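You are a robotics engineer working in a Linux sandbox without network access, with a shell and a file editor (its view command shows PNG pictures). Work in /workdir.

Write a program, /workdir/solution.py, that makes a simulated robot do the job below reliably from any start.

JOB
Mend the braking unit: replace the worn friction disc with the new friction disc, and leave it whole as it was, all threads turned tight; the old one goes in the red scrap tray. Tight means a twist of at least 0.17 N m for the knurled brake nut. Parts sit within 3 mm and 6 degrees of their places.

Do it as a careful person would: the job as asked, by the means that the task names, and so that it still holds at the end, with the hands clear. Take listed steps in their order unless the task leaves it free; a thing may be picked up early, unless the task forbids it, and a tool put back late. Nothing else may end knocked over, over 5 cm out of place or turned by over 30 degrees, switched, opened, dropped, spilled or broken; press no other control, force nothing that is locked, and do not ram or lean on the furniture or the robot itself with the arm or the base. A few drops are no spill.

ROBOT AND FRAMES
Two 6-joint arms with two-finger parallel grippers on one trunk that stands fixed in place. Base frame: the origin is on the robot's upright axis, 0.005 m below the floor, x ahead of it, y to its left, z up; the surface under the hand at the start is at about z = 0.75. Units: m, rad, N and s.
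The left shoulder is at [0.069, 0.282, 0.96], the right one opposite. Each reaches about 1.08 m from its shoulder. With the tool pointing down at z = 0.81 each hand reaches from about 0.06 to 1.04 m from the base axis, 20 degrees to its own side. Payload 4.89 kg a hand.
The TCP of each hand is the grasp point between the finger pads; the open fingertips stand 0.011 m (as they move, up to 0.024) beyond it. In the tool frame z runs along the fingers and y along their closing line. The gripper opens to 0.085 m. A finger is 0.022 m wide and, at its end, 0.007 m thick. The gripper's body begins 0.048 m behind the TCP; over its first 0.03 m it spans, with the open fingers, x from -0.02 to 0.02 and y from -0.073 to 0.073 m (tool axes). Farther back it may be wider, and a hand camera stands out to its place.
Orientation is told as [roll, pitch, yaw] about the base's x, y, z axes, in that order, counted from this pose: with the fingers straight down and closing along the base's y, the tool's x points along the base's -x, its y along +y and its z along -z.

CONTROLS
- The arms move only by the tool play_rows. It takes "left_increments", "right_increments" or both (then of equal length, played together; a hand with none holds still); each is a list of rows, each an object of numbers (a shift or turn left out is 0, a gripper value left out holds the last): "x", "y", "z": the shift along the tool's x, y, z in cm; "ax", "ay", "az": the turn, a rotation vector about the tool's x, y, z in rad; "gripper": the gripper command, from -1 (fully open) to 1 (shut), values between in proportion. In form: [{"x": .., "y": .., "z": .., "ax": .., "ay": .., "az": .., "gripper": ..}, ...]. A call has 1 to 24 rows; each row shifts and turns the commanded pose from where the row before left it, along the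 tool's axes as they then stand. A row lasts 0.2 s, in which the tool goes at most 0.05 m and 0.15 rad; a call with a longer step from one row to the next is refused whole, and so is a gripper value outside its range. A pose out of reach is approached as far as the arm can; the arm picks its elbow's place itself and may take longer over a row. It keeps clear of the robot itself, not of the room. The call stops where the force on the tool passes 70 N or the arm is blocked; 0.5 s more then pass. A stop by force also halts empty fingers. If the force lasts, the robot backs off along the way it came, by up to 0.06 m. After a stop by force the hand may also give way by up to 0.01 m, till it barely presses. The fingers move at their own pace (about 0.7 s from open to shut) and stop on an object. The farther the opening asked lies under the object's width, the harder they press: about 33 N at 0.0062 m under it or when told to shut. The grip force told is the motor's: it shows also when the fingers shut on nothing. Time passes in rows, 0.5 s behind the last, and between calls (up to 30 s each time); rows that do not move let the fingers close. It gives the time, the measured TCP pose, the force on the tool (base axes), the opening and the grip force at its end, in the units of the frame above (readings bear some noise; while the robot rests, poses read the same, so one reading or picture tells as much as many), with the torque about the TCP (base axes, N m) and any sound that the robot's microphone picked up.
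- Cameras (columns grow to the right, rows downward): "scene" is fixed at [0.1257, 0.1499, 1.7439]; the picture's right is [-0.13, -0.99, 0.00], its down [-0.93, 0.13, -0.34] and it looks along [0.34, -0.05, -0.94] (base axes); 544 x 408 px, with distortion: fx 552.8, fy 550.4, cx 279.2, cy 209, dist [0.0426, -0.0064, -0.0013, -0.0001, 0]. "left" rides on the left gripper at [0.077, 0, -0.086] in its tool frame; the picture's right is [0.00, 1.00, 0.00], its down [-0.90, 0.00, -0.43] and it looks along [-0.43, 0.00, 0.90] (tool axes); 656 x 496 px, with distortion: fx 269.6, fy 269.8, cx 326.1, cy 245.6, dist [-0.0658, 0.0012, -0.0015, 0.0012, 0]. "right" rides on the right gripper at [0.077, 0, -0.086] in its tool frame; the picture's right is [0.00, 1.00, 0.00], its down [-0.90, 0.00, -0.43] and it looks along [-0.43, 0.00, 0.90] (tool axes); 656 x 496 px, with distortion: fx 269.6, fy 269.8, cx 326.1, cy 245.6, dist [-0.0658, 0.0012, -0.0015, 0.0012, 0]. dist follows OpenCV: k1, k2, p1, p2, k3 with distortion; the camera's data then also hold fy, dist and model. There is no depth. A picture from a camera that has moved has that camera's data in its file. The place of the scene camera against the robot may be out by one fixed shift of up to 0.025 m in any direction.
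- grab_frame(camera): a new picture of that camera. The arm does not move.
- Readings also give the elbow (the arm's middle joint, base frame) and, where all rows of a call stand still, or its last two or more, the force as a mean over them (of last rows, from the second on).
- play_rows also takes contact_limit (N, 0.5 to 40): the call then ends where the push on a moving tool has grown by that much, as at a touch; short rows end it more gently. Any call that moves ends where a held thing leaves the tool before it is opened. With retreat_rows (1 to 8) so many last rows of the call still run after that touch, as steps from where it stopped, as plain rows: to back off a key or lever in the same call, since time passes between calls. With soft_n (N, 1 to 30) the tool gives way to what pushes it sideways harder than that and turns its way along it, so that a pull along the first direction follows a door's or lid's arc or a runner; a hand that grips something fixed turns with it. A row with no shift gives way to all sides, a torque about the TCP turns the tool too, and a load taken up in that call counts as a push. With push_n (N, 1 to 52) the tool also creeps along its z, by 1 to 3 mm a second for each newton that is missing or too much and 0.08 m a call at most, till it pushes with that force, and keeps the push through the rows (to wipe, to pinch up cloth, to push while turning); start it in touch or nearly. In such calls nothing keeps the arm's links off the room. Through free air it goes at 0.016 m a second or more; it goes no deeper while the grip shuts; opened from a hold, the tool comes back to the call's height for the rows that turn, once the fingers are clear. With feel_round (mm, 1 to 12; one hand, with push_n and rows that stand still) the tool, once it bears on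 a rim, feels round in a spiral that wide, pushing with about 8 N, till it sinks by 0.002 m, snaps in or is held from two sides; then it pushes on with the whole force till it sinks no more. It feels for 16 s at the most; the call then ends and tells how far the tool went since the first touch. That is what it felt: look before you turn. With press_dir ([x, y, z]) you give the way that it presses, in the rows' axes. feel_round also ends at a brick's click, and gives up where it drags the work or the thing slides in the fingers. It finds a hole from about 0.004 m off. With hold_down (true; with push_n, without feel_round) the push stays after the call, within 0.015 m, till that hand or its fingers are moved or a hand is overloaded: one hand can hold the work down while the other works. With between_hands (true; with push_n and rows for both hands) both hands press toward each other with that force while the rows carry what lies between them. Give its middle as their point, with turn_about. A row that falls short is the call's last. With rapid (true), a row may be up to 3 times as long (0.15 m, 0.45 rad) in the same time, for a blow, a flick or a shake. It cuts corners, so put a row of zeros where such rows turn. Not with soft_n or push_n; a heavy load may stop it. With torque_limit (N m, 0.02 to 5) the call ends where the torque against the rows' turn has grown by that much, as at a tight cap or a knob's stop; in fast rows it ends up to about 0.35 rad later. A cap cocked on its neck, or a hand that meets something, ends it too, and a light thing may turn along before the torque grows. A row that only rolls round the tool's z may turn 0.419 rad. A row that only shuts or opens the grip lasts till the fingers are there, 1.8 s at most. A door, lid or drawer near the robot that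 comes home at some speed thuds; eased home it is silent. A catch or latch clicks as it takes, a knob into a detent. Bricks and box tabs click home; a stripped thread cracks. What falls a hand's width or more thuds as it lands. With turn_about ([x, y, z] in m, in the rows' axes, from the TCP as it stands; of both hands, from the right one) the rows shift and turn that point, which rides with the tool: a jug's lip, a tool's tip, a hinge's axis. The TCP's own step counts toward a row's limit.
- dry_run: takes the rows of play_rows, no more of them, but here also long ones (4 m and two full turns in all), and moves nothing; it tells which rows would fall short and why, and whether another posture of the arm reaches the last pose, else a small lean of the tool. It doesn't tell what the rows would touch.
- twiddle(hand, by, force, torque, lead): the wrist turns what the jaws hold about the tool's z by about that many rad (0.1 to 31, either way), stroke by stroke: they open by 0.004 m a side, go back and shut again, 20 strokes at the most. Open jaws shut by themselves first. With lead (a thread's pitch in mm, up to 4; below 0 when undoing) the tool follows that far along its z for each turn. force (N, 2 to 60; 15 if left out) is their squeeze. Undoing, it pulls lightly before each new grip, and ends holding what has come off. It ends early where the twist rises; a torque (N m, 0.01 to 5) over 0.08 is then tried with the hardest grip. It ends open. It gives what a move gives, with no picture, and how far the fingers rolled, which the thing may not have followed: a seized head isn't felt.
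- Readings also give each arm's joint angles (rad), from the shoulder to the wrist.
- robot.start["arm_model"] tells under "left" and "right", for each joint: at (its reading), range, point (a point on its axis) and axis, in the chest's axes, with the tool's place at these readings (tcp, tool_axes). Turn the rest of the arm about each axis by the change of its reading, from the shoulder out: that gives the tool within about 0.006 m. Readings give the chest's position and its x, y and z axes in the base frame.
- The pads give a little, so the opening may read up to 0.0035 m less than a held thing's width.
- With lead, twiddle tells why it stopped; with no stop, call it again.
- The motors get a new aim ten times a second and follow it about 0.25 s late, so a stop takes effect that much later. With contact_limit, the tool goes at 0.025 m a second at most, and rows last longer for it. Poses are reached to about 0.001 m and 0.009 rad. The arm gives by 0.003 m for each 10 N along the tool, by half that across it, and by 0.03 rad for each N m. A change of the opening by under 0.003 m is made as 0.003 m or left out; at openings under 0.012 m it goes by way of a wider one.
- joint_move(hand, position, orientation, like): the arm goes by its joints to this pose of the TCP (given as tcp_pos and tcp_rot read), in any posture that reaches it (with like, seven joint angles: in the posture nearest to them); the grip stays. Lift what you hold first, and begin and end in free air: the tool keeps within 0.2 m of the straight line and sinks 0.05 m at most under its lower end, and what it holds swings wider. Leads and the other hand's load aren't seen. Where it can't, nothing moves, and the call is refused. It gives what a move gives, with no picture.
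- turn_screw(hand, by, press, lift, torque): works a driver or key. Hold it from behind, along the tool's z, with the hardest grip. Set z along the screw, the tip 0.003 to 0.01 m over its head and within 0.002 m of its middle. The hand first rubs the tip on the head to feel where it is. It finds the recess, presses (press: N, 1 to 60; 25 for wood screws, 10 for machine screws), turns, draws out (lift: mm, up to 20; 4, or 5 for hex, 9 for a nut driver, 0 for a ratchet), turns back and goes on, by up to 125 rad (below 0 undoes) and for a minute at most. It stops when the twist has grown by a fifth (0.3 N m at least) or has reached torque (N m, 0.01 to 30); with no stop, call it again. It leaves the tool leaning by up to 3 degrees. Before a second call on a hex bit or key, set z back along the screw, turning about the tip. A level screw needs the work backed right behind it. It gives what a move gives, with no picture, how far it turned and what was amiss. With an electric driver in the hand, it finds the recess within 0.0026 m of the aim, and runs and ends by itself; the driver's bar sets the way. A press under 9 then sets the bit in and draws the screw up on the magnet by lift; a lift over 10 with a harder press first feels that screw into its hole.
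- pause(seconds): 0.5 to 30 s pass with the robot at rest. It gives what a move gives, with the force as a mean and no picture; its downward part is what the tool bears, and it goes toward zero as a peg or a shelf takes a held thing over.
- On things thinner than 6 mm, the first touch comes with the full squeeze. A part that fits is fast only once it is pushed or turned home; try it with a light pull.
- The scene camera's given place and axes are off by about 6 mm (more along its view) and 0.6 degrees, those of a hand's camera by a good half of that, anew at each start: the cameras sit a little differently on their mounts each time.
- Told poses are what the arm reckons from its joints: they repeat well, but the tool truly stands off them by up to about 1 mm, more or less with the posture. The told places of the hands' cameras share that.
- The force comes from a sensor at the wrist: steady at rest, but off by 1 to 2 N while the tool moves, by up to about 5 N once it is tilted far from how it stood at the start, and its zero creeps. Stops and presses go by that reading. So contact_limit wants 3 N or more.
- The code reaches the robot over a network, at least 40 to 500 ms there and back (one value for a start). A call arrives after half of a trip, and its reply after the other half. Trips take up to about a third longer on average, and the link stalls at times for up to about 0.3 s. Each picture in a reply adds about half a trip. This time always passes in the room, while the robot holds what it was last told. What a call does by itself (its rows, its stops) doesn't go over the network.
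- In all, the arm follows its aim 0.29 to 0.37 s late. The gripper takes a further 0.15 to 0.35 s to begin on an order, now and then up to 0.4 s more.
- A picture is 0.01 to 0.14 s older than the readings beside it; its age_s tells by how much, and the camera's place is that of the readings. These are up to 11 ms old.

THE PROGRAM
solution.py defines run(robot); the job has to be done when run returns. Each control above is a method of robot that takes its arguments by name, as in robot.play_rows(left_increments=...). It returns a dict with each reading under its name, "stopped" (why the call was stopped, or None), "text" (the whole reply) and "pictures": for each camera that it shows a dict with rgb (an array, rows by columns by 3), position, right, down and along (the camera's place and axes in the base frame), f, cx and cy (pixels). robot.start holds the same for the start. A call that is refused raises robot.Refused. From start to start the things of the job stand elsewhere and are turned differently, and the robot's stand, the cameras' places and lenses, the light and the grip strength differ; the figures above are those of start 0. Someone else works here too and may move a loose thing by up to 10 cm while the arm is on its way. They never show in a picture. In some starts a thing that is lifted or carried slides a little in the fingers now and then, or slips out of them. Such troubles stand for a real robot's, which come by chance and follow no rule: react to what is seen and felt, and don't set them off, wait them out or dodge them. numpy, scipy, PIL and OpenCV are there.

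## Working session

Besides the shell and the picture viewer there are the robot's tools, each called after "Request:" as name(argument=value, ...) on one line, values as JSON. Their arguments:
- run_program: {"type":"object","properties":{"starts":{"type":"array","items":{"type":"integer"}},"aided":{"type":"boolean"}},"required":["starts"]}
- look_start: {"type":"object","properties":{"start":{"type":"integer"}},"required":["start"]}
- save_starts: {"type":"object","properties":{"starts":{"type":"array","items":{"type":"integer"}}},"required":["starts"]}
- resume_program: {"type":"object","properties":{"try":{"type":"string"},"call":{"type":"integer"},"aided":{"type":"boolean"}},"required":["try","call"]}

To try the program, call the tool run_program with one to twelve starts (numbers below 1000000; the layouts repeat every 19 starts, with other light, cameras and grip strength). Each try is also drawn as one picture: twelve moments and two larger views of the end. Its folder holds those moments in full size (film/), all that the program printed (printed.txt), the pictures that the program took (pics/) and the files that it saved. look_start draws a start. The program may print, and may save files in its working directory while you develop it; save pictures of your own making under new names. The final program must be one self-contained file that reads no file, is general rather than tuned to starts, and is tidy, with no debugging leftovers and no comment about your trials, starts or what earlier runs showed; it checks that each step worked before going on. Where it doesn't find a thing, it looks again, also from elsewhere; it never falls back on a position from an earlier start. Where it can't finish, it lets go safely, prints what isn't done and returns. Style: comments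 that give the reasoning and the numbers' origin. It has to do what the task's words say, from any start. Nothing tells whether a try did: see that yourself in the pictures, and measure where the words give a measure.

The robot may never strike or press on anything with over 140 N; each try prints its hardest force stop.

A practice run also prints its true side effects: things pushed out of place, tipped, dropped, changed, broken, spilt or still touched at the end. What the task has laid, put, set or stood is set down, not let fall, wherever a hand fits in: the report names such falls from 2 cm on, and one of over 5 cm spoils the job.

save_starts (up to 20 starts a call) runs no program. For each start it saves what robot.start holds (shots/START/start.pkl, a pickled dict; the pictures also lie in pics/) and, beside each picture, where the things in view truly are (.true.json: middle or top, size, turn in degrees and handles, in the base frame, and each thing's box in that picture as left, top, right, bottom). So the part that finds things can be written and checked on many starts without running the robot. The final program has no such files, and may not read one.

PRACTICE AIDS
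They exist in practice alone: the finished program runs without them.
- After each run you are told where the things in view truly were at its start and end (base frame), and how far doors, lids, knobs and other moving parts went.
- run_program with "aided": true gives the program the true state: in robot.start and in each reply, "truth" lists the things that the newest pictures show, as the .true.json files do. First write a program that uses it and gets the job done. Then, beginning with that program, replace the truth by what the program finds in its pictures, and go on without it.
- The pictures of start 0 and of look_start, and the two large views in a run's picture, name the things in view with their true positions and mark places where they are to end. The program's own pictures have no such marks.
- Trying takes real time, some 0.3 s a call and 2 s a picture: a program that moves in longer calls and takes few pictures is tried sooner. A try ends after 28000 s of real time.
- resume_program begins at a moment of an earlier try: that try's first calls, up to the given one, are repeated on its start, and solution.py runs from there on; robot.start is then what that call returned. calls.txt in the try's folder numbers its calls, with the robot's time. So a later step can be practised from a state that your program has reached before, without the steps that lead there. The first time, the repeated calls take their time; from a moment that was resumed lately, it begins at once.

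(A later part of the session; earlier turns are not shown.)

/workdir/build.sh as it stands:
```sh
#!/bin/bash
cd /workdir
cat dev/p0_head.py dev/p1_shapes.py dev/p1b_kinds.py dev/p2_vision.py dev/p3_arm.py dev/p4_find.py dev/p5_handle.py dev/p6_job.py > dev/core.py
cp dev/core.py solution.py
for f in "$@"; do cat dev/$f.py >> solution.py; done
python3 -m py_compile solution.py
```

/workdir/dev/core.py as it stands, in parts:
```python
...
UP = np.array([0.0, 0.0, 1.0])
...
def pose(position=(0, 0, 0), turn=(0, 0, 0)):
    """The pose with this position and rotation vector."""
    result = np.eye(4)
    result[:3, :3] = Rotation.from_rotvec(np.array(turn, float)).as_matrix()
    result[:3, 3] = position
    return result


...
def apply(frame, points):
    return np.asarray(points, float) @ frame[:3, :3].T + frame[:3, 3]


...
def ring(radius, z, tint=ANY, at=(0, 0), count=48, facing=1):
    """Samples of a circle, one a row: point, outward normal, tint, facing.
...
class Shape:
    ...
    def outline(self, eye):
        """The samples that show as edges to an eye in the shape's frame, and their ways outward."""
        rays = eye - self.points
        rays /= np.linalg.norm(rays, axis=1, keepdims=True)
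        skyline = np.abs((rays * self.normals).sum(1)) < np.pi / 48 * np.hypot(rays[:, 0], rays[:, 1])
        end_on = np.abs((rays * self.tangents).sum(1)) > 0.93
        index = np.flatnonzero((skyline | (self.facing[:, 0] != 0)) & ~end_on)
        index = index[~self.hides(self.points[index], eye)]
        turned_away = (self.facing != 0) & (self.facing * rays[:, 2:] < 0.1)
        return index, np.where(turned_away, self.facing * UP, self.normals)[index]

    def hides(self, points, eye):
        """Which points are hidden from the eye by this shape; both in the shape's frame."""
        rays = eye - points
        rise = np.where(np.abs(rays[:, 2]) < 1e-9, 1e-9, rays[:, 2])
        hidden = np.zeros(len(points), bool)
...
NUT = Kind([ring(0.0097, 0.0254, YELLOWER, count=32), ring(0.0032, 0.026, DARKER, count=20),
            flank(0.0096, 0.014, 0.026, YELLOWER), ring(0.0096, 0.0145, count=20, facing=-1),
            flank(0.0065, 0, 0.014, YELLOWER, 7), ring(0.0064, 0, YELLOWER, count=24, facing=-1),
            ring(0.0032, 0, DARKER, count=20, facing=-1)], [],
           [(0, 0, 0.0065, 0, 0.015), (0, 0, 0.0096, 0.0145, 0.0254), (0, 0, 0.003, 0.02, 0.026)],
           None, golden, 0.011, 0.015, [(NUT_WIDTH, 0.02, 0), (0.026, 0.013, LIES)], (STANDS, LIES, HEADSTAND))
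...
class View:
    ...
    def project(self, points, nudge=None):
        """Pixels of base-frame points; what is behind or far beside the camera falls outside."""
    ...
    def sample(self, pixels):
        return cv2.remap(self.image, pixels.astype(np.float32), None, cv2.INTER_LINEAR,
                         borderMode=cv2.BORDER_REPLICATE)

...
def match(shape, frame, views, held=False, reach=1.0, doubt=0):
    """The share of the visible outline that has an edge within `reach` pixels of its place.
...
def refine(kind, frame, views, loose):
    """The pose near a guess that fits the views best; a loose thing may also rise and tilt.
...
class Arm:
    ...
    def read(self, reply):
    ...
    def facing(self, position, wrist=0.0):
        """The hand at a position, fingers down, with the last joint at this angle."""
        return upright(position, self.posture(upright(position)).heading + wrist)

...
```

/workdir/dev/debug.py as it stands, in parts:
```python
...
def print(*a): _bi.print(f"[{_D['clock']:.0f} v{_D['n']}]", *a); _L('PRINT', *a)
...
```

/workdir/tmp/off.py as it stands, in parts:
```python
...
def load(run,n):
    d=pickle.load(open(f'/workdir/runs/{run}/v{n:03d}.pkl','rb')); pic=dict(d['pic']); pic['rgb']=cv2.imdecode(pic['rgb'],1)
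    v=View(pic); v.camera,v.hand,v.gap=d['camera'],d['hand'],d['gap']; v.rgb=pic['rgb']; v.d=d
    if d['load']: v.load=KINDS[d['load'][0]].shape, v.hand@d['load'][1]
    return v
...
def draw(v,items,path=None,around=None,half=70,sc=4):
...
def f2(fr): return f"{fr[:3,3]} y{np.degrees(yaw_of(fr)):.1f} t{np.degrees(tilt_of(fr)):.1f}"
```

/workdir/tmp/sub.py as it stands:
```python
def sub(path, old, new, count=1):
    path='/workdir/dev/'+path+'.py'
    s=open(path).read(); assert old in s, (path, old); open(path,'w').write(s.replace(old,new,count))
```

```bash
cd /workdir && cat dev/p6_job.py dev/debug.py; cat tmp/sub.py tmp/lg.sh tmp/mont.py tmp/off.py
```

```text
# ---------------------------------------------------------------------------------------- the job

TIGHT = 0.17                # N m, from the task
TWIST_WANTED = 0.21         # over that by three times the torque reading's noise
STROKE = 2 * WRIST_SWING
STROKE_RISE = STROKE / (2 * np.pi) * PITCH
COVER_PROUD = 0.0012        # the cover stops so far short of its seat till it is pressed
TRIES = 6


class Job(Handler):
    """The steps of the job.  Each begins by looking, so that it can be taken again after a mishap."""

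    def __init__(self, robot):
        super().__init__(robot)
        self.idle_arm = Arm(robot, "right")

    # ---- the threads

    def turning_height(self):
        """The TCP's height at which the fingertips sweep 3 mm over the plate's collar."""
        return self.table + PLATE_SEAT + PLATE.height + 0.003 + fingertip(NUT_WIDTH)

    def straddle(self, nut, wrist):
        """Bring the open fingers down beside a nut on its stud."""
        arm = self.arm
        grasp = arm.facing((*self.seat(nut)[:2, 3], self.turning_height()), wrist)
        arm.play(arm.jaw_rows(NUT_WIDTH + 0.011) + arm.roll_rows(wrist - arm.wrist))
        self.travel(raised(grasp, 0.02))
        if arm.feel(grasp[:3, 3] - arm.aim[:3, 3], 8):
            raise Mishap(f"the fingers met something beside {nut.name}")

    def leave_studs(self):
        """Rise from a stud, gently at first, and unwind the wrist."""
        arm = self.arm
        arm.move(raised(arm.aim, 0.004 if arm.load else 0.02), 0.02)
        arm.move(self.at_height(arm.aim, self.travel_height()), 0.02)
        arm.play(arm.roll_rows(-arm.wrist))

    def regrip(self, wrist):
        """Open by 5 mm a side, swing the wrist back to this angle and shut again."""
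        arm = self.arm
        swing = arm.roll_rows(wrist - arm.wrist, self.turning_height() - arm.aim[2, 3])
        arm.play(arm.jaw_rows(NUT_WIDTH + 0.01) + swing + arm.jaw_rows(0))

    def turn_nut(self, nut, angle, step=0.4, **options):
        """Turn the gripped nut, following its thread; True if the twist ended the stroke."""
        arm = self.arm
        if abs(arm.gap - NUT_WIDTH) > 0.003:
            raise Mishap(f"the jaws have lost {nut.name}")
        return arm.play(arm.roll_rows(angle, angle / (2 * np.pi) * PITCH, step), rapid=step > 0.15, **options)

    def unscrew(self, nut, rise):
        """Undo a nut in strokes of the wrist till a light pull lifts it off the stud."""
        arm = self.arm
        self.straddle(nut, -WRIST_SWING)
        arm.jaws(0)
        self.fitted.discard(nut)
        nut.handled = True
        while rise < THREAD + 3 * STROKE_RISE:
            self.turn_nut(nut, STROKE)
            rise += STROKE_RISE
            if rise > THREAD:
                before, nut.frame = arm.aim, raised(self.seat(nut), min(rise, THREAD + STROKE_RISE))
                if not arm.feel(0.006 * UP, 6, fine=0.006):
                    arm.load, arm.grip = nut, pose((nut.frame[2, 3] - before[2, 3]) * UP)
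                    return
                arm.move(before)
            self.regrip(-WRIST_SWING)
        raise Mishap(f"{nut.name} has not come off")

    def start_thread(self, nut):
        """Set the held nut on its stud and turn it under a light push till it cannot be lifted."""
        arm = self.arm
        clear = STUD_TOP - NUT_SEAT + 0.004
        self.travel(arm.within_reach(arm.facing((*self.seat(nut)[:2, 3], self.travel_height()), arm.wrist)))
        for _ in range(3):
            arm.play(arm.roll_rows(WRIST_SWING - arm.wrist))
            self.lower_on(nut, THREAD, clear, yaw_of(nut.frame) - yaw_of(self.unit))
            arm.move(raised(arm.aim, -0.0012))      # the arm's give makes that a push of 4 N
            self.turn_nut(nut, -STROKE, torque_limit=0.12)
            arm.move(raised(arm.aim, 0.0012))
            before = arm.aim
            if arm.feel(0.005 * UP, 5, fine=0.005):
                arm.load = None
                arm.move(before)
                return
        raise Mishap(f"the thread of {nut.name} does not catch")

    def run_down(self, nut, rise):
        """Spin a started nut down: fast while there is thread to spare, then slowly to its stop."""
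        while rise > -0.002:
            self.regrip(WRIST_SWING)
            if self.turn_nut(nut, -STROKE, 0.4 if rise > 1.5 * STROKE_RISE else 0.14, torque_limit=0.1):
                if rise > 0.0025:
                    raise Mishap(f"{nut.name} jams on its thread")
                return
            rise -= STROKE_RISE
        raise Mishap(f"{nut.name} does not come to a stop")

    def tighten(self, nut):
        """Turn on in small steps till the wrist, at rest, bears the twist wanted; give that twist.

        The twist grows by about 0.6 N m a radian, so a step adds 0.03 N m.  The second highest
        reading counts, so that one noisy reading cannot pass a loose nut.
        """
        arm = self.arm
        readings = [0.0, 0.0]
        for _ in range(3):
            arm.play(arm.jaw_rows(NUT_WIDTH + 0.01) + arm.roll_rows(max(-1.0 - arm.wrist, 0)) + [{"x": 0.0}] * 4)
            zero = arm.twist
            arm.jaws(0)
            for _ in range(14):
                self.turn_nut(nut, -0.05, 0.1)
                readings = sorted(readings + [arm.twist - zero])
                if readings[-2] >= TWIST_WANTED:
                    return readings[-2]
        return readings[-2]

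    # ---- taking apart

    def clear_the_way(self):
        """Draw the right hand back in front of its shoulder: the left needs its room at the tray."""
        self.idle_arm.move(upright(self.idle_arm.base + (0.34, -0.12, 0.22), yaw_of(self.idle_arm.aim)))

    def take_off(self, part, lift, goal=None):
        """Take a part out of its seat, or from wherever a mishap has left it."""
        if self.is_seated(part, self.locate_unit()) or part in self.fitted:
            self.fitted.add(part)
            part.frame = self.seat(part)
        else:
            self.locate(part)
        if goal is not None:        # it will come there turned as the arm turns on the way
            swing = yaw_of(self.arm.facing(goal)) - yaw_of(self.arm.facing(part.frame[:3, 3]))
            goal = upright(goal, yaw_of(part.frame) + swing)
        self.pick(part, lift, goal)

    def remove(self, part, top):
        """Lift a part over things that reach up to `top`, and park it."""
        self.look_over_table()
        self.take_off(part, top + 0.008 - part.seat[2])
        self.park()

    def find_nuts(self):
        """The cover looks the same both ways round; the nuts tell which way the unit stands."""
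        view = self.locate_unit()
        turned = [self.unit @ upright((0, 0, 0), turn) for turn in (0, np.pi)]
        scores = [np.mean([match(NUT.shape, unit @ pose(nut.seat), [view], reach=2.0) for nut in self.nuts])
                  for unit in turned]
        if max(scores) < SEEN:
            raise Mishap("the three nuts are not to be seen")
        if scores[1] > scores[0]:
            self.unit, self.cover.frame = turned[1], self.cover.frame @ upright((0, 0, 0), np.pi)

    def remove_nut(self, nut):
        self.look_over_table()
        rise = self.nut_rise(nut, self.locate_unit())
        if rise is None and nut not in self.fitted:
            self.locate(nut)
            self.pick(nut, 0.012)
        else:
            self.unscrew(nut, 0 if nut in self.fitted else rise)
            self.leave_studs()
        self.park()

    def tray_spot(self):
        return np.array([*self.tray.frame[:2, 3], self.table + TRAY_FLOOR])

    def scrap_worn_disc(self):
        arm, tray = self.arm, self.tray
        self.locate(tray)
        self.take_off(self.worn, 0.04, self.tray_spot())
        while tilt_of(arm.grip) > MOST_LEAN:
            self.park()
            self.take_off(self.worn, 0.04, self.tray_spot())
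        hand = self.placing([self.tray_spot()])
        self.travel(self.at_height(hand, self.travel_height(hand)))
        zone = (*tray.frame[:2, 3], self.table), 0.25, (0,)
        tray.frame = next(iter(detect(TRAY, [arm.look()], [zone], yaw_of(tray.frame), loose=False)), tray.frame)
        self.set_down([self.tray_spot()])

        self.locate(self.worn)
        x, y, z = apply(relative(tray.frame, self.worn.frame), WORN_DISC.middle)
        if max(abs(x), abs(y)) > 0.04 or z > 0.02 or match(TRAY.shape, tray.frame, self.close_views, reach=4.0) < SEEN:
            raise Mishap("the worn disc is not in the tray")

    # ---- putting together

    def install(self, part, top, rest=0.0):
        """Put a part into its seat, over things that reach up to `top`."""
        arm, clear = self.arm, top + 0.005 - part.seat[2]
        view = self.locate_unit()
        if flat_distance(part.frame, self.unit) > 0.05 or not self.is_seated(part, view):
            self.fetch(part, *((0.012, None) if part is self.new else (clear, self.seat(part))))
            # Cover and plate go back turned as they were; the new disc fits in six turns.
            turns = np.arange(6) * part.kind.period if part is self.new else [0.0]
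            hands = [self.hand_for(raised(self.seat(part), clear) @ upright((0, 0, 0), turn)) for turn in turns]
            efforts = [abs(arm.posture(hand).wrist) + 10 * (not arm.reaches(hand)) for hand in hands]
            self.lower_on(part, rest, clear, turns[np.argmin(efforts)])
            self.let_go()
            arm.jaws(LOOKING_GAP)
            if not self.is_seated(part, self.look_from((*self.unit[:2, 3], self.travel_height()))):
                raise Mishap(f"{part.name} does not sit right")
        self.fitted.add(part)

    def install_nut(self, nut):
        arm = self.arm
        rise = self.nut_rise(nut, self.locate_unit())
        if rise is None:
            self.fetch(nut, 0.012)
        elif rise > 0.0015:         # left loose or jammed on the stud by an earlier go
            self.unscrew(nut, rise)
        if arm.load:
            self.start_thread(nut)
            rise = THREAD - STROKE_RISE
        else:
            self.straddle(nut, WRIST_SWING)
        self.run_down(nut, rise)
        twist = self.tighten(nut)
        arm.jaws(NUT_WIDTH + 0.011)
        self.leave_studs()
        rise = self.nut_rise(nut, self.locate_unit())
        if rise is None or rise > 0.0015 or twist < TIGHT + 0.015:
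            raise Mishap(f"{nut.name} is not down and tight ({twist:.2f} N m)")
        self.fitted.add(nut)
        print(f"{nut.name} is down and holds {twist:.2f} N m")

    def press_cover(self):
        """Press the cover till it snaps home.  Push fits take 45 N at most; a step adds under 10 N."""
        arm = self.arm
        self.locate_unit()
        self.touch_knob()
        start, zero = arm.aim, arm.push
        for _ in range(10):
            arm.move(raised(arm.aim, -0.003))
            if "snap" in arm.text or arm.push - zero > 46:
                break
        home, push = "snap" in arm.text or self.height_over_knob() < COVER_PROUD / 3, arm.push - zero
        arm.move(raised(start, 0.016), 0.01)
        if not home:
            raise Mishap("the cover does not go home")
        print(f"the cover is home, pressed with {push:.0f} N")

    # ---- the whole

    def withdraw(self):
        self.arm.move(self.at_height(self.arm.aim, self.table + SURVEY_HEIGHT))

    def rise(self):
        """Feel the way up to the travel height; False if something holds the hand back."""
        arm = self.arm
        shift = self.at_height(arm.aim, self.travel_height(arm.aim))[:3, 3] - arm.aim[:3, 3]
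        return shift[2] < 0.002 or not arm.feel(shift, 15)

    def free_hand(self):
        """After a mishap: set down what is still held, and rise clear with open jaws."""
        arm = self.arm
        if arm.load and self.rise():
            self.park()
        arm.jaws(min(arm.gap + 0.012, FULL_GAP))
        self.rise()

    def attempt(self, title, action):
        """Take a step, again and again if need be; True once it has worked."""
        for count in range(TRIES):
            try:
                if count:
                    self.free_hand()
                action()
                return True
            except (Mishap, self.robot.Refused) as mishap:
                print(f"{title}: {mishap}")
        return False

    def steps(self):
        nut_top = NUT_SEAT + NUT.height
        return [("clear the way", self.clear_the_way),
                ("find the unit", self.calibrate),
                ("find the new disc", partial(self.locate, self.new)),
                ("find the scrap tray", partial(self.locate, self.tray)),
                ("take the cover off", partial(self.remove, self.cover, nut_top)),
                ("find the nuts", self.find_nuts),
                *[(f"undo {nut.name}", partial(self.remove_nut, nut)) for nut in self.nuts],
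                ("take the pressure plate off", partial(self.remove, self.plate, STUD_TOP)),
                ("put the worn disc in the scrap tray", self.scrap_worn_disc),
                ("fit the new disc", partial(self.install, self.new, STUD_TOP)),
                ("fit the pressure plate", partial(self.install, self.plate, STUD_TOP)),
                *[(f"fit and tighten {nut.name}", partial(self.install_nut, nut)) for nut in self.nuts],
                ("fit the cover", partial(self.install, self.cover, nut_top, COVER_PROUD)),
                ("press the cover home", self.press_cover),
                ("take the hand away", self.withdraw)]

    def run(self):
        steps = self.steps()
        while steps and self.attempt(*steps[0]):
            steps.pop(0)
        if steps:
            print("Not done: " + "; ".join(title for title, _ in steps))
            self.attempt("let go", self.free_hand)
            self.attempt("take the hand away", self.withdraw)
        else:
            print("Done: the new disc is in, the nuts are tight, the cover is on, the worn disc is in the tray.")


def run(robot):
    Job(robot).run()


# ======== development wrapper (not part of the final program)
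import pickle as _pk, time as _tm, functools as _ft, builtins as _bi, traceback as _tb
np.set_printoptions(precision=4, suppress=True, linewidth=200)
_D = dict(n=0, truth=[], clock=0, t0=_tm.time(), job=None, hook=None, last=None)
_log = open('log.txt', 'w')
def _L(*a): _bi.print(f"[{_D['clock']:.0f}]", *a, file=_log, flush=True)
def print(*a): _bi.print(f"[{_D['clock']:.0f} v{_D['n']}]", *a); _L('PRINT', *a)
def _f(fr): return None if fr is None else f"{fr[:3,3]} y{np.degrees(yaw_of(fr)):.1f} t{np.degrees(tilt_of(fr)):.1f}"
_NAMES = {id(COVER): 'red brake cover', id(NUT): 'knurled brake nut', id(PLATE): 'pressure plate', id(NEW_DISC): 'new friction disc', id(WORN_DISC): 'worn friction disc', id(TRAY): 'red scrap tray'}
def _err(kind, fr):
    if fr is None: return ''
    name = _NAMES.get(id(kind), 'braking unit'); h = 0.09 if name == 'braking unit' else 0.025 if kind is TRAY else kind.height
    c = apply(fr, (0, 0, h / 2)); ts = [t for t in _D['truth'] or [] if t['name'] == name and 'centre' in t]
    if not ts: return ''
    t = min(ts, key=lambda t: np.linalg.norm(c - t['centre'])); per = np.pi if kind is None else kind.period or 1e-6
    return f"ERR {np.round((c - t['centre']) * 1000, 1)} yaw {np.degrees(wrap(yaw_of(fr) - np.radians(t['yaw']), per)):.1f} truetilt {t['tilt']}"
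class _Rob:
    def __init__(s, r): s.r = r; s.start = r.start; s.Refused = r.Refused
    def grab_frame(s, camera):
        d = s.r.grab_frame(camera=camera); _D['truth'] = d.get('truth'); _D['pic'] = d['pictures'][camera]; return d
    def __getattr__(s, n):
        def raw(**k):
            d = getattr(s.r, n)(**k); _D['clock'] = d['clock']; _D['last'] = d
            ex = [l[:150] for l in d['text'].split('\n') if not l.startswith(('left_', 'right_', 'chest', 'clock', 'left joints', 'right joints'))]
            _L('   .', n, {a: (len(b) if isinstance(b, list) else b) for a, b in k.items()}, d['left_tcp_pos'], d['left_tcp_rot'], 'F', d['left_ft_force'], 'Tz', d['left_torque'][2], 'gap', d['left_finger_gap'], d['left_grasp_force'], 'q6', d['left_joint angles'][-1], ex or '')
            j = _D['job']
            if j and j.arm.load and d.get('truth'):
                h = pose(d['left_tcp_pos'], Rotation.from_euler('xyz', d['left_tcp_rot']).as_rotvec()); old = _D['truth']; _D['truth'] = d['truth']
                _L('   . held', _err(j.arm.load.kind, h @ j.arm.grip)); _D['truth'] = old
            return d
        return (lambda **k: _D['hook'](raw, k)) if _D['hook'] else raw
def _wrap(cls, name, after):
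    f = getattr(cls, name)
    def g(self, *a, **k):
        r = f(self, *a, **k); after(self, r, *a); return r
    setattr(cls, name, g)
def _look(arm, v):
    _D['n'] += 1; j = _D['job']; pic = dict(_D['pic']); pic['rgb'] = cv2.imencode('.png', np.asarray(pic['rgb'], np.uint8))[1]
    _pk.dump(dict(pic=pic, camera=v.camera, hand=v.hand, gap=v.gap, load=arm.load and (_NAMES[id(arm.load.kind)], arm.grip), truth=_D['truth'], clock=_D['clock'], unit=j.unit, table=j.table,
                  fitted=[p.name for p in j.fitted], frames={p.name: p.frame for p in j.parts}), open(f"v{_D['n']:03d}.pkl", 'wb'))
    _L(f"  view v{_D['n']:03d}", [x.name for x in _tb.extract_stack() if x.name not in ('g', 'look', '_look', 'look_from', '<genexpr>', '<listcomp>')][-2:])
def _q(kind, fr, views, **k): return [round(match(kind.shape, fr, [v], **k), 2) for v in views]
_wrap(Arm, 'look', _look)
_wrap(Job, 'calibrate', lambda j, r: _L('calibrated', j.arm.correction[:3, 3], turn_of(j.arm.correction), 'table', round(j.table, 4), _err(COVER, j.cover.frame)))
_wrap(Job, 'inspect', lambda j, r, p, g: _L('inspect', p.name, r, *((_f(p.frame), _q(p.kind, p.frame, j.close_views), _err(p.kind, p.frame)) if r else ())))
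_wrap(Job, 'search', lambda j, r, p, vs, *a: _L('search', p.name, [(_f(x), _q(p.kind, x, vs), _err(p.kind, x)) for x in r]))
_wrap(Job, 'sight_unit', lambda j, r, v: _L('unit', r, _f(j.unit), 'q', _q(j.unit_kind(), j.unit, [v]), _err(None, j.unit)))
_wrap(Job, 'check_grip', lambda j, r, v: _L('grip', j.arm.load.name, 'slid', r, _f(j.arm.grip), 'q', _q(j.arm.load.kind, v.hand @ j.arm.grip, [v], held=True), _err(j.arm.load.kind, v.hand @ j.arm.grip)))
_wrap(Job, 'plan_grasp', lambda j, r, p, *a: _L('grasp', p.name, _f(r[0]), r[1], 'hand', _f(p.frame @ r[0]), 'room', round(j.clearance(p.frame @ r[0], r[1] + OPENING, p), 4)))
_wrap(Job, 'placing', lambda j, r, s: _L('placing', j.arm.load.name, len(s), 'hand', _f(r), 'part', _f(r @ j.arm.grip)))
_wrap(Job, 'nut_rise', lambda j, r, n, v: _L('rise', n.name, r and round(r * 1000, 2), _q(NUT, raised(j.seat(n), r or 0), [v], reach=2.0)))
_wrap(Job, 'is_seated', lambda j, r, p, v: _L('seated', p.name, r, _q(p.kind, j.seat(p), [v], reach=1.5), _err(p.kind, j.seat(p))))
_wrap(Job, 'attempt', lambda j, r, t, *a: _L('=== done' if r else '=== FAILED', t, 'real', round(_tm.time() - _D['t0'])))
def run(robot):
    j = _D['job'] = Job(_Rob(robot)); j.run()
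def sub(path, old, new, count=1):
    path='/workdir/dev/'+path+'.py'
    s=open(path).read(); assert old in s, (path, old); open(path,'w').write(s.replace(old,new,count))
#!/bin/bash
# lg.sh run t0 t1
awk -F'[][]' -v a=$2 -v b=$3 '$2>=a && $2<=b' /workdir/runs/$1/log.txt | grep -v '\. held' | sed -e "s/play_rows {'left_increments': /rows{/" -e 's/   \. //' -e 's/the commanded pose.*//' -e 's/(left hand)//' | cut -c1-${4:-230}
import sys,cv2,numpy as np,pickle
# usage: mont.py out cols scale [rot] files...
out,cols,sc=sys.argv[1],int(sys.argv[2]),float(sys.argv[3])
fs=sys.argv[4:]; rot=False; crop=None
while fs[0]=='rot' or fs[0].startswith('crop='):
    if fs[0]=='rot': rot=True
    else: crop=list(map(int,fs[0][5:].split(',')))
    fs=fs[1:]
ims=[]
for f in fs:
    im=cv2.imread(f) if not f.endswith('pkl') else cv2.imdecode(pickle.load(open(f,'rb'))['pic']['rgb'],1)[...,::-1].copy()
    if crop: im=im[crop[1]:crop[3],crop[0]:crop[2]]
    if rot: im=im[::-1,::-1].copy()
    im=cv2.resize(im,None,fx=sc,fy=sc,interpolation=cv2.INTER_CUBIC if sc>1 else cv2.INTER_AREA)
    if ims and im.shape!=ims[0].shape: im=cv2.resize(im,ims[0].shape[1::-1])
    cv2.putText(im,'/'.join(f.split('/')[-2:]),(3,14),0,0.5,(0,255,255),1); ims.append(im)
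while len(ims)%cols: ims.append(ims[0]*0)
cv2.imwrite(out,np.vstack([np.hstack(ims[i:i+cols]) for i in range(0,len(ims),cols)]))
import sys,pickle,cv2,numpy as np,glob
sys.path.insert(0,'/workdir/dev')
from core import *
import core
np.set_printoptions(precision=4,suppress=True,linewidth=200)
KINDS={'red brake cover':COVER,'knurled brake nut':NUT,'pressure plate':PLATE,'new friction disc':NEW_DISC,'worn friction disc':WORN_DISC,'red scrap tray':TRAY}
def load(run,n):
    d=pickle.load(open(f'/workdir/runs/{run}/v{n:03d}.pkl','rb')); pic=dict(d['pic']); pic['rgb']=cv2.imdecode(pic['rgb'],1)
    v=View(pic); v.camera,v.hand,v.gap=d['camera'],d['hand'],d['gap']; v.rgb=pic['rgb']; v.d=d
    if d['load']: v.load=KINDS[d['load'][0]].shape, v.hand@d['load'][1]
    return v
def true_frames(v,name):
    k=KINDS[name]; h=0.025 if k is TRAY else k.height
    return [upright(np.array(t['centre'])-h/2*UP,np.radians(t['yaw'])) for t in v.d['truth'] or [] if t['name']==name and 'centre' in t]
def draw(v,items,path=None,around=None,half=70,sc=4):
    im=cv2.resize(v.rgb[...,::-1],None,fx=sc,fy=sc,interpolation=cv2.INTER_CUBIC)
    for shape,fr,*held in items:
        idx,px,n,off=v.edges(shape,fr,1.0,bool(held))
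        p=px-np.where(np.isfinite(off),off,0)[:,None]*n
        for q,o in zip(p,off): cv2.circle(im,tuple(np.round((q+0.5)*sc-0.5).astype(int).tolist()),1,(0,255,0) if abs(o)<1 else (255,0,255),-1)
    if around is not None:
        c=np.clip(v.project(np.array([around]))[0],half,np.array(v.rgb.shape[1::-1])-half).astype(int); im=im[(c[1]-half)*sc:(c[1]+half)*sc,(c[0]-half)*sc:(c[0]+half)*sc]
    if path: cv2.imwrite(path,im)
    return im
def f2(fr): return f"{fr[:3,3]} y{np.degrees(yaw_of(fr)):.1f} t{np.degrees(tilt_of(fr)):.1f}"
```

```bash
cd /workdir && tmp/lg.sh 014_start27 0 140 | grep -v rows | head -40; python3 tmp/mont.py tmp/m.png 2 1 runs/014_start27/v008.pkl runs/014_start27/v009.pkl runs/014_start27/v010.pkl runs/014_start27/v011.pkl
```

```text
[3] === done clear the way real 2
[10]   view v001 ['attempt', 'calibrate']
[17]   view v002 ['attempt', 'calibrate']
[20]   view v003 ['attempt', 'calibrate']
[25]   view v004 ['attempt', 'calibrate']
[30]   view v005 ['attempt', 'calibrate']
[34]   view v006 ['attempt', 'calibrate']
[40]   view v007 ['calibrate', 'touch_knob']
[48] calibrated [ 0.0001 -0.0018  0.0086] [-0.004   0.0011  0.0008] table 0.737 ERR [-0.4 -0.  -0. ] yaw 0.2 truetilt 0
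[48] === done find the unit real 39
[54]   view v008 ['locate', 'survey']
[57]   view v009 ['locate', 'survey']
[57] search the new disc [('[1.1063 0.2319 0.7434] y3.9 t0.0', [0.6, 0.77], 'ERR [-1.7 -0.1 -1.6] yaw 5.9 truetilt 0')]
[63]   view v010 ['locate', 'inspect']
[68]   view v011 ['locate', 'inspect']
[68] search the new disc []
[68] inspect the new disc False
[73]   view v012 ['locate', 'survey']
[75]   view v013 ['locate', 'survey']
[75] search the new disc []
[81]   view v014 ['locate', 'survey']
[84]   view v015 ['locate', 'survey']
[84] search the new disc [('[1.1097 0.232  0.7446] y10.8 t0.0', [0.65, 0.72], 'ERR [ 1.7 -0.  -0.4] yaw 12.8 truetilt 0')]
[90]   view v016 ['locate', 'inspect']
[94]   view v017 ['locate', 'inspect']
[94] search the new disc []
[94] inspect the new disc False
[100]   view v018 ['locate', 'survey']
[102]   view v019 ['locate', 'survey']
[102] search the new disc []
[107]   view v020 ['locate', 'survey']
[109]   view v021 ['locate', 'survey']
[109] search the new disc []
[114]   view v022 ['locate', 'survey']
[116]   view v023 ['locate', 'survey']
[116] search the new disc [('[1.1072 0.2314 0.7428] y2.1 t0.0', [0.6, 0.82], 'ERR [-0.8 -0.6 -2.2] yaw 4.1 truetilt 0')]
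[121]   view v024 ['locate', 'inspect']
[126]   view v025 ['locate', 'inspect']
[126] search the new disc []
[126] inspect the new disc False
```

View /workdir/tmp/m.png

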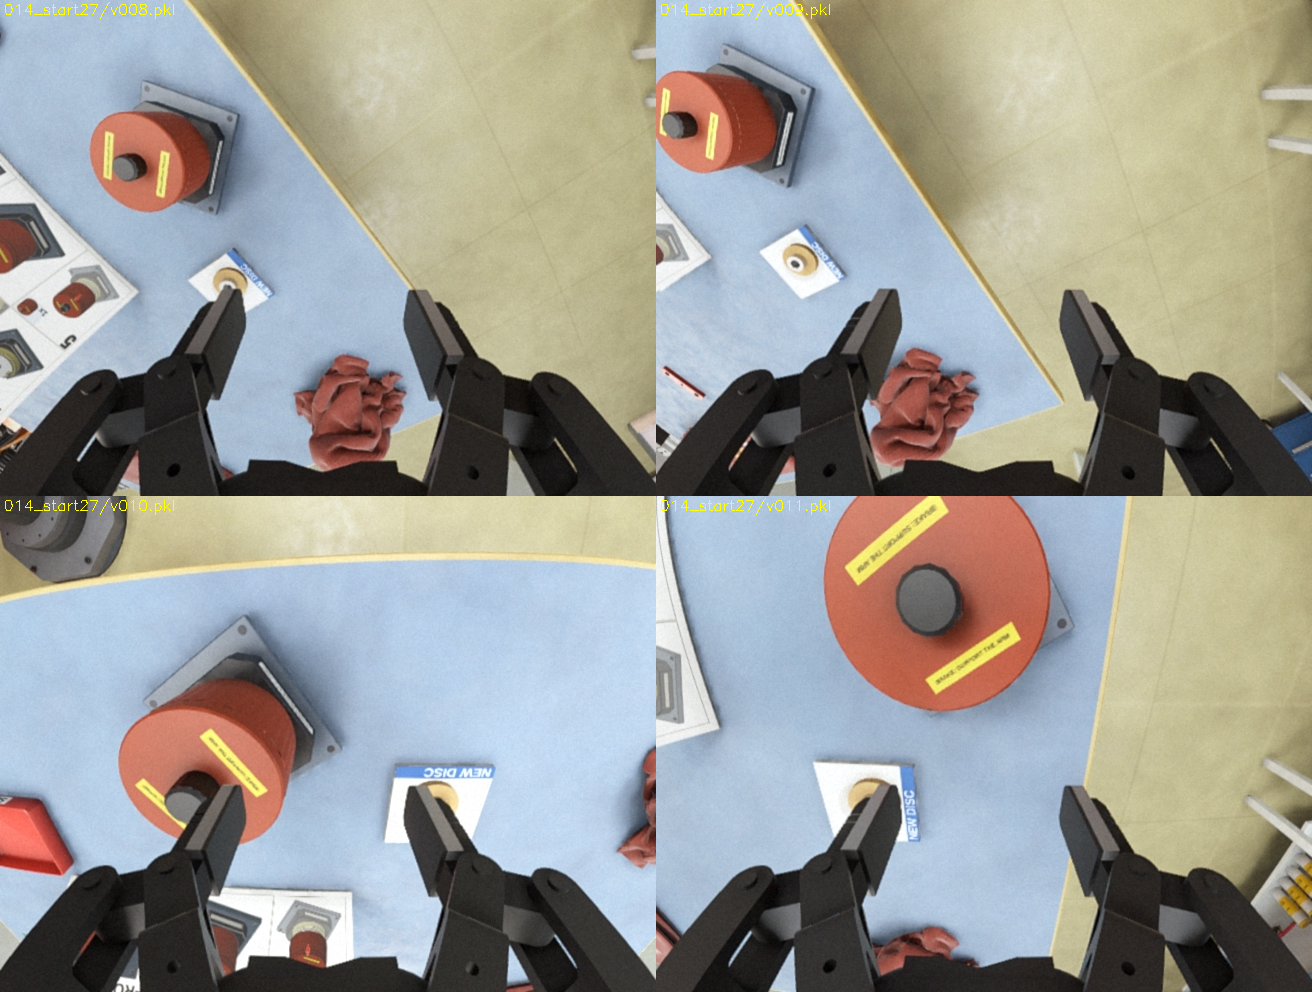

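```bash
cd /workdir && cat > tmp/t11.py <<'EOF'
exec(open('/workdir/tmp/off.py').read())
sets=[('014_start22',68,69),('014_start22',74,75),('014_start22',79,80),('014_start31',62,63),('014_start31',69,70),('014_start31',73,74),('014_start26',70,71),('014_start26',75,76)]
def lying(views):
    ts=[t for v in views for t in v.d['truth'] if t['name']=='knurled brake nut' and 'centre' in t and t['tilt']>45]
    t=ts[0]; c=np.array(t['centre'])
    gs=[pose(c,(np.pi/2*np.cos(a),np.pi/2*np.sin(a),0))@pose((0,0,-0.013)) for a in np.arange(24)*np.pi/12]
    fs=[refine(NUT,g,views,True) for g in gs]
    f=max(fs,key=lambda f:match(NUT.shape,f,views,doubt=30))
    return f,t
if __name__=='__main__':
  ims=[]
  for run,a,b in sets:
    views=[load(run,a),load(run,b)]
    f,t=lying(views)
    print(run,a,f2(f),np.round((apply(f,(0,0,0.013))-t['centre'])*1000,1),t['tilt'],t['yaw'],round((t['centre'][2]-views[0].d['table'])*1000,1),[round(match(NUT.shape,f,[v]),2) for v in views], [round(float(NUT.colour(v.sample(v.project(apply(f, ring(0.7 * NUT.radius, NUT.middle[2], count=24)[:, :3]))[None])).mean()),2) for v in views])
    for v in views:
        ims.append(draw(v,[(NUT.shape,f)],around=apply(f,(0,0,0.013)),half=30,sc=6))
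  cv2.imwrite('/workdir/tmp/m.png',np.vstack([np.hstack(ims[i:i+4]) for i in range(0,16,4)]))
EOF
python3 tmp/t11.py
```

```text
014_start22 68 [0.8142 0.2877 0.7494] y-6.7 t90.0 [-0.5  0.2  1.4] 90 79.0 10.0 [0.47, 0.51] [1.0, 1.0]
014_start22 74 [0.8156 0.2879 0.7483] y-29.0 t90.0 [0.8 0.4 0.3] 90 79.0 10.0 [0.51, 0.64] [1.0, 1.0]
014_start22 79 [0.7145 0.3094 0.7481] y4.4 t90.0 [1.1 0.6 0.1] 90 107.0 10.0 [0.4, 0.53] [1.0, 1.0]
014_start31 62 [ 0.7086 -0.1692  0.7644] y14.7 t90.0 [0.9 1.2 1.4] 90 -61.0 9.5 [0.95, 0.62] [1.0, 1.0]
014_start31 69 [ 0.7768 -0.0337  0.7646] y-8.0 t92.7 [-0.   0.9  1. ] 90 81.0 9.5 [0.56, 0.61] [1.0, 1.0]
014_start31 73 [ 0.7767 -0.0337  0.7648] y-10.2 t92.3 [-0.1  1.1  1.3] 90 81.0 9.5 [0.61, 0.77] [1.0, 1.0]
014_start26 70 [ 0.4365 -0.0589  0.7652] y-0.3 t93.0 [ 0.  -0.1 -0.5] 90 149.0 9.6 [0.69, 0.63] [1.0, 1.0]
014_start26 75 [ 0.3543 -0.0035  0.766 ] y-10.7 t92.6 [-0.4  0.1  0.4] 90 64.0 9.6 [0.68, 0.59] [1.0, 1.0]
```

View /workdir/tmp/m.png

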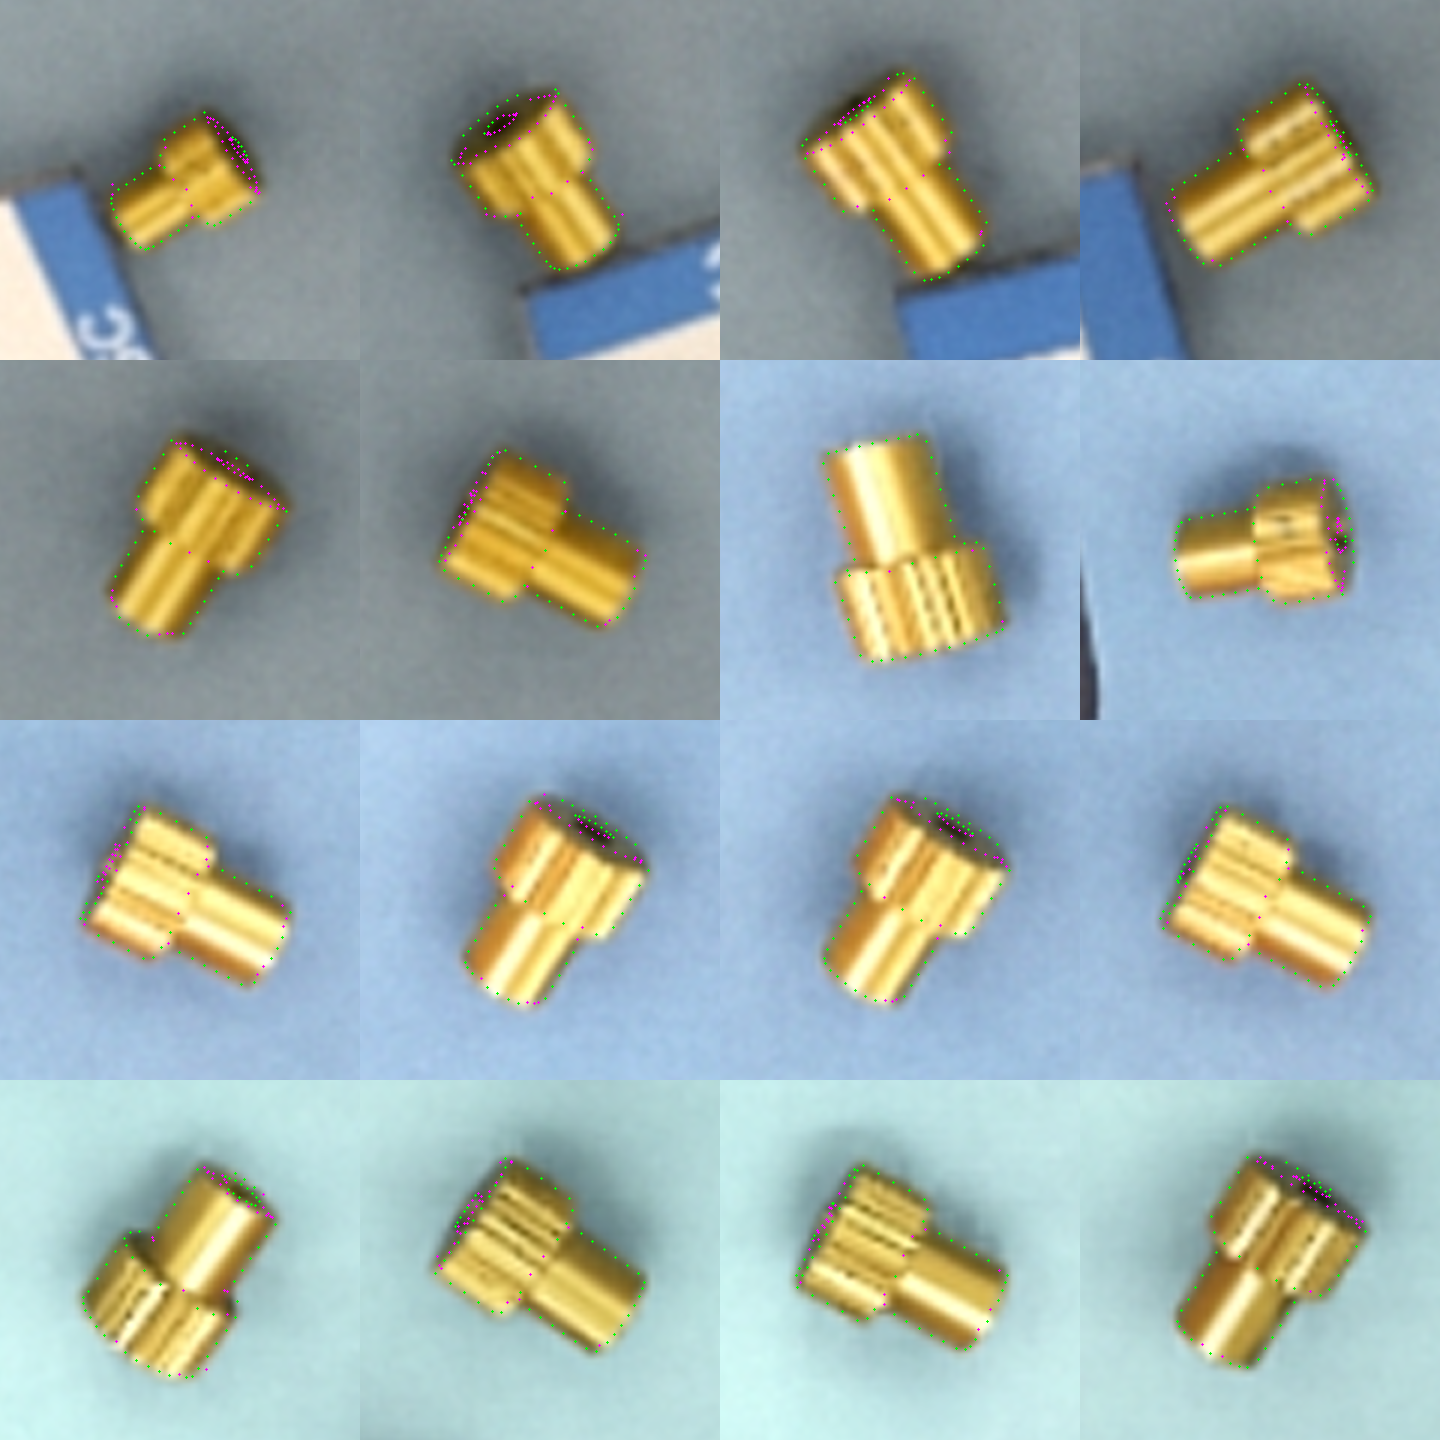

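```bash
cd /workdir && cat > tmp/e.py <<'EOF'
exec(open('/workdir/tmp/sub.py').read())
sub('p1_shapes','''        index = np.flatnonzero((skyline | (self.facing[:, 0] != 0)) & ~end_on)
        index = index[~self.hides(self.points[index], eye)]
        turned_away = (self.facing != 0) & (self.facing * rays[:, 2:] < 0.1)
        return index, np.where(turned_away, self.facing * UP, self.normals)[index]
''','''        index = np.flatnonzero((skyline | (self.facing[:, 0] != 0)) & ~end_on)
        index = index[~self.hides(self.points[index], eye)]
        turned_away = (self.facing != 0) & (self.facing * rays[:, 2:] < 0.1)
        outward = np.where(turned_away, self.facing * UP, self.normals)
        if abs(rays[:, 2].mean()) < 0.6:
            # Faces seen at a glancing angle mirror the room; only the silhouette is sure to show.
            index = index[~self.hides((self.points + 0.001 * outward - 0.05 * rays)[index], eye)]
        return index, outward[index]
''')
EOF
python3 tmp/e.py && ./build.sh debug && python3 tmp/t11.py
```

```text
014_start22 68 [0.8145 0.2878 0.7491] y-19.9 t90.0 [-0.3  0.2  1.1] 90 79.0 10.0 [0.6, 0.73] [1.0, 1.0]
014_start22 74 [0.8155 0.2879 0.7485] y-28.8 t90.0 [0.7 0.4 0.5] 90 79.0 10.0 [0.68, 0.87] [1.0, 1.0]
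014_start22 79 [0.7141 0.3092 0.7482] y37.2 t90.0 [0.7 0.4 0.2] 90 107.0 10.0 [0.6, 0.67] [1.0, 1.0]
014_start31 62 [ 0.7085 -0.1691  0.7644] y-0.4 t90.0 [0.9 1.2 1.4] 90 -61.0 9.5 [0.98, 0.85] [1.0, 1.0]
014_start31 69 [ 0.7773 -0.0339  0.7637] y-39.3 t90.0 [0.4 0.9 0.7] 90 81.0 9.5 [0.75, 0.75] [1.0, 1.0]
014_start31 73 [ 0.7771 -0.0339  0.7641] y8.4 t90.0 [0.3 1.  1.1] 90 81.0 9.5 [0.79, 0.73] [1.0, 1.0]
014_start26 70 [ 0.4365 -0.0589  0.7652] y29.2 t90.0 [-0.1 -0.1  0.2] 90 149.0 9.6 [0.81, 0.62] [1.0, 1.0]
014_start26 75 [ 0.3547 -0.0038  0.765 ] y-27.9 t90.0 [ 0.  -0.2  0. ] 90 64.0 9.6 [0.75, 0.76] [1.0, 1.0]
```

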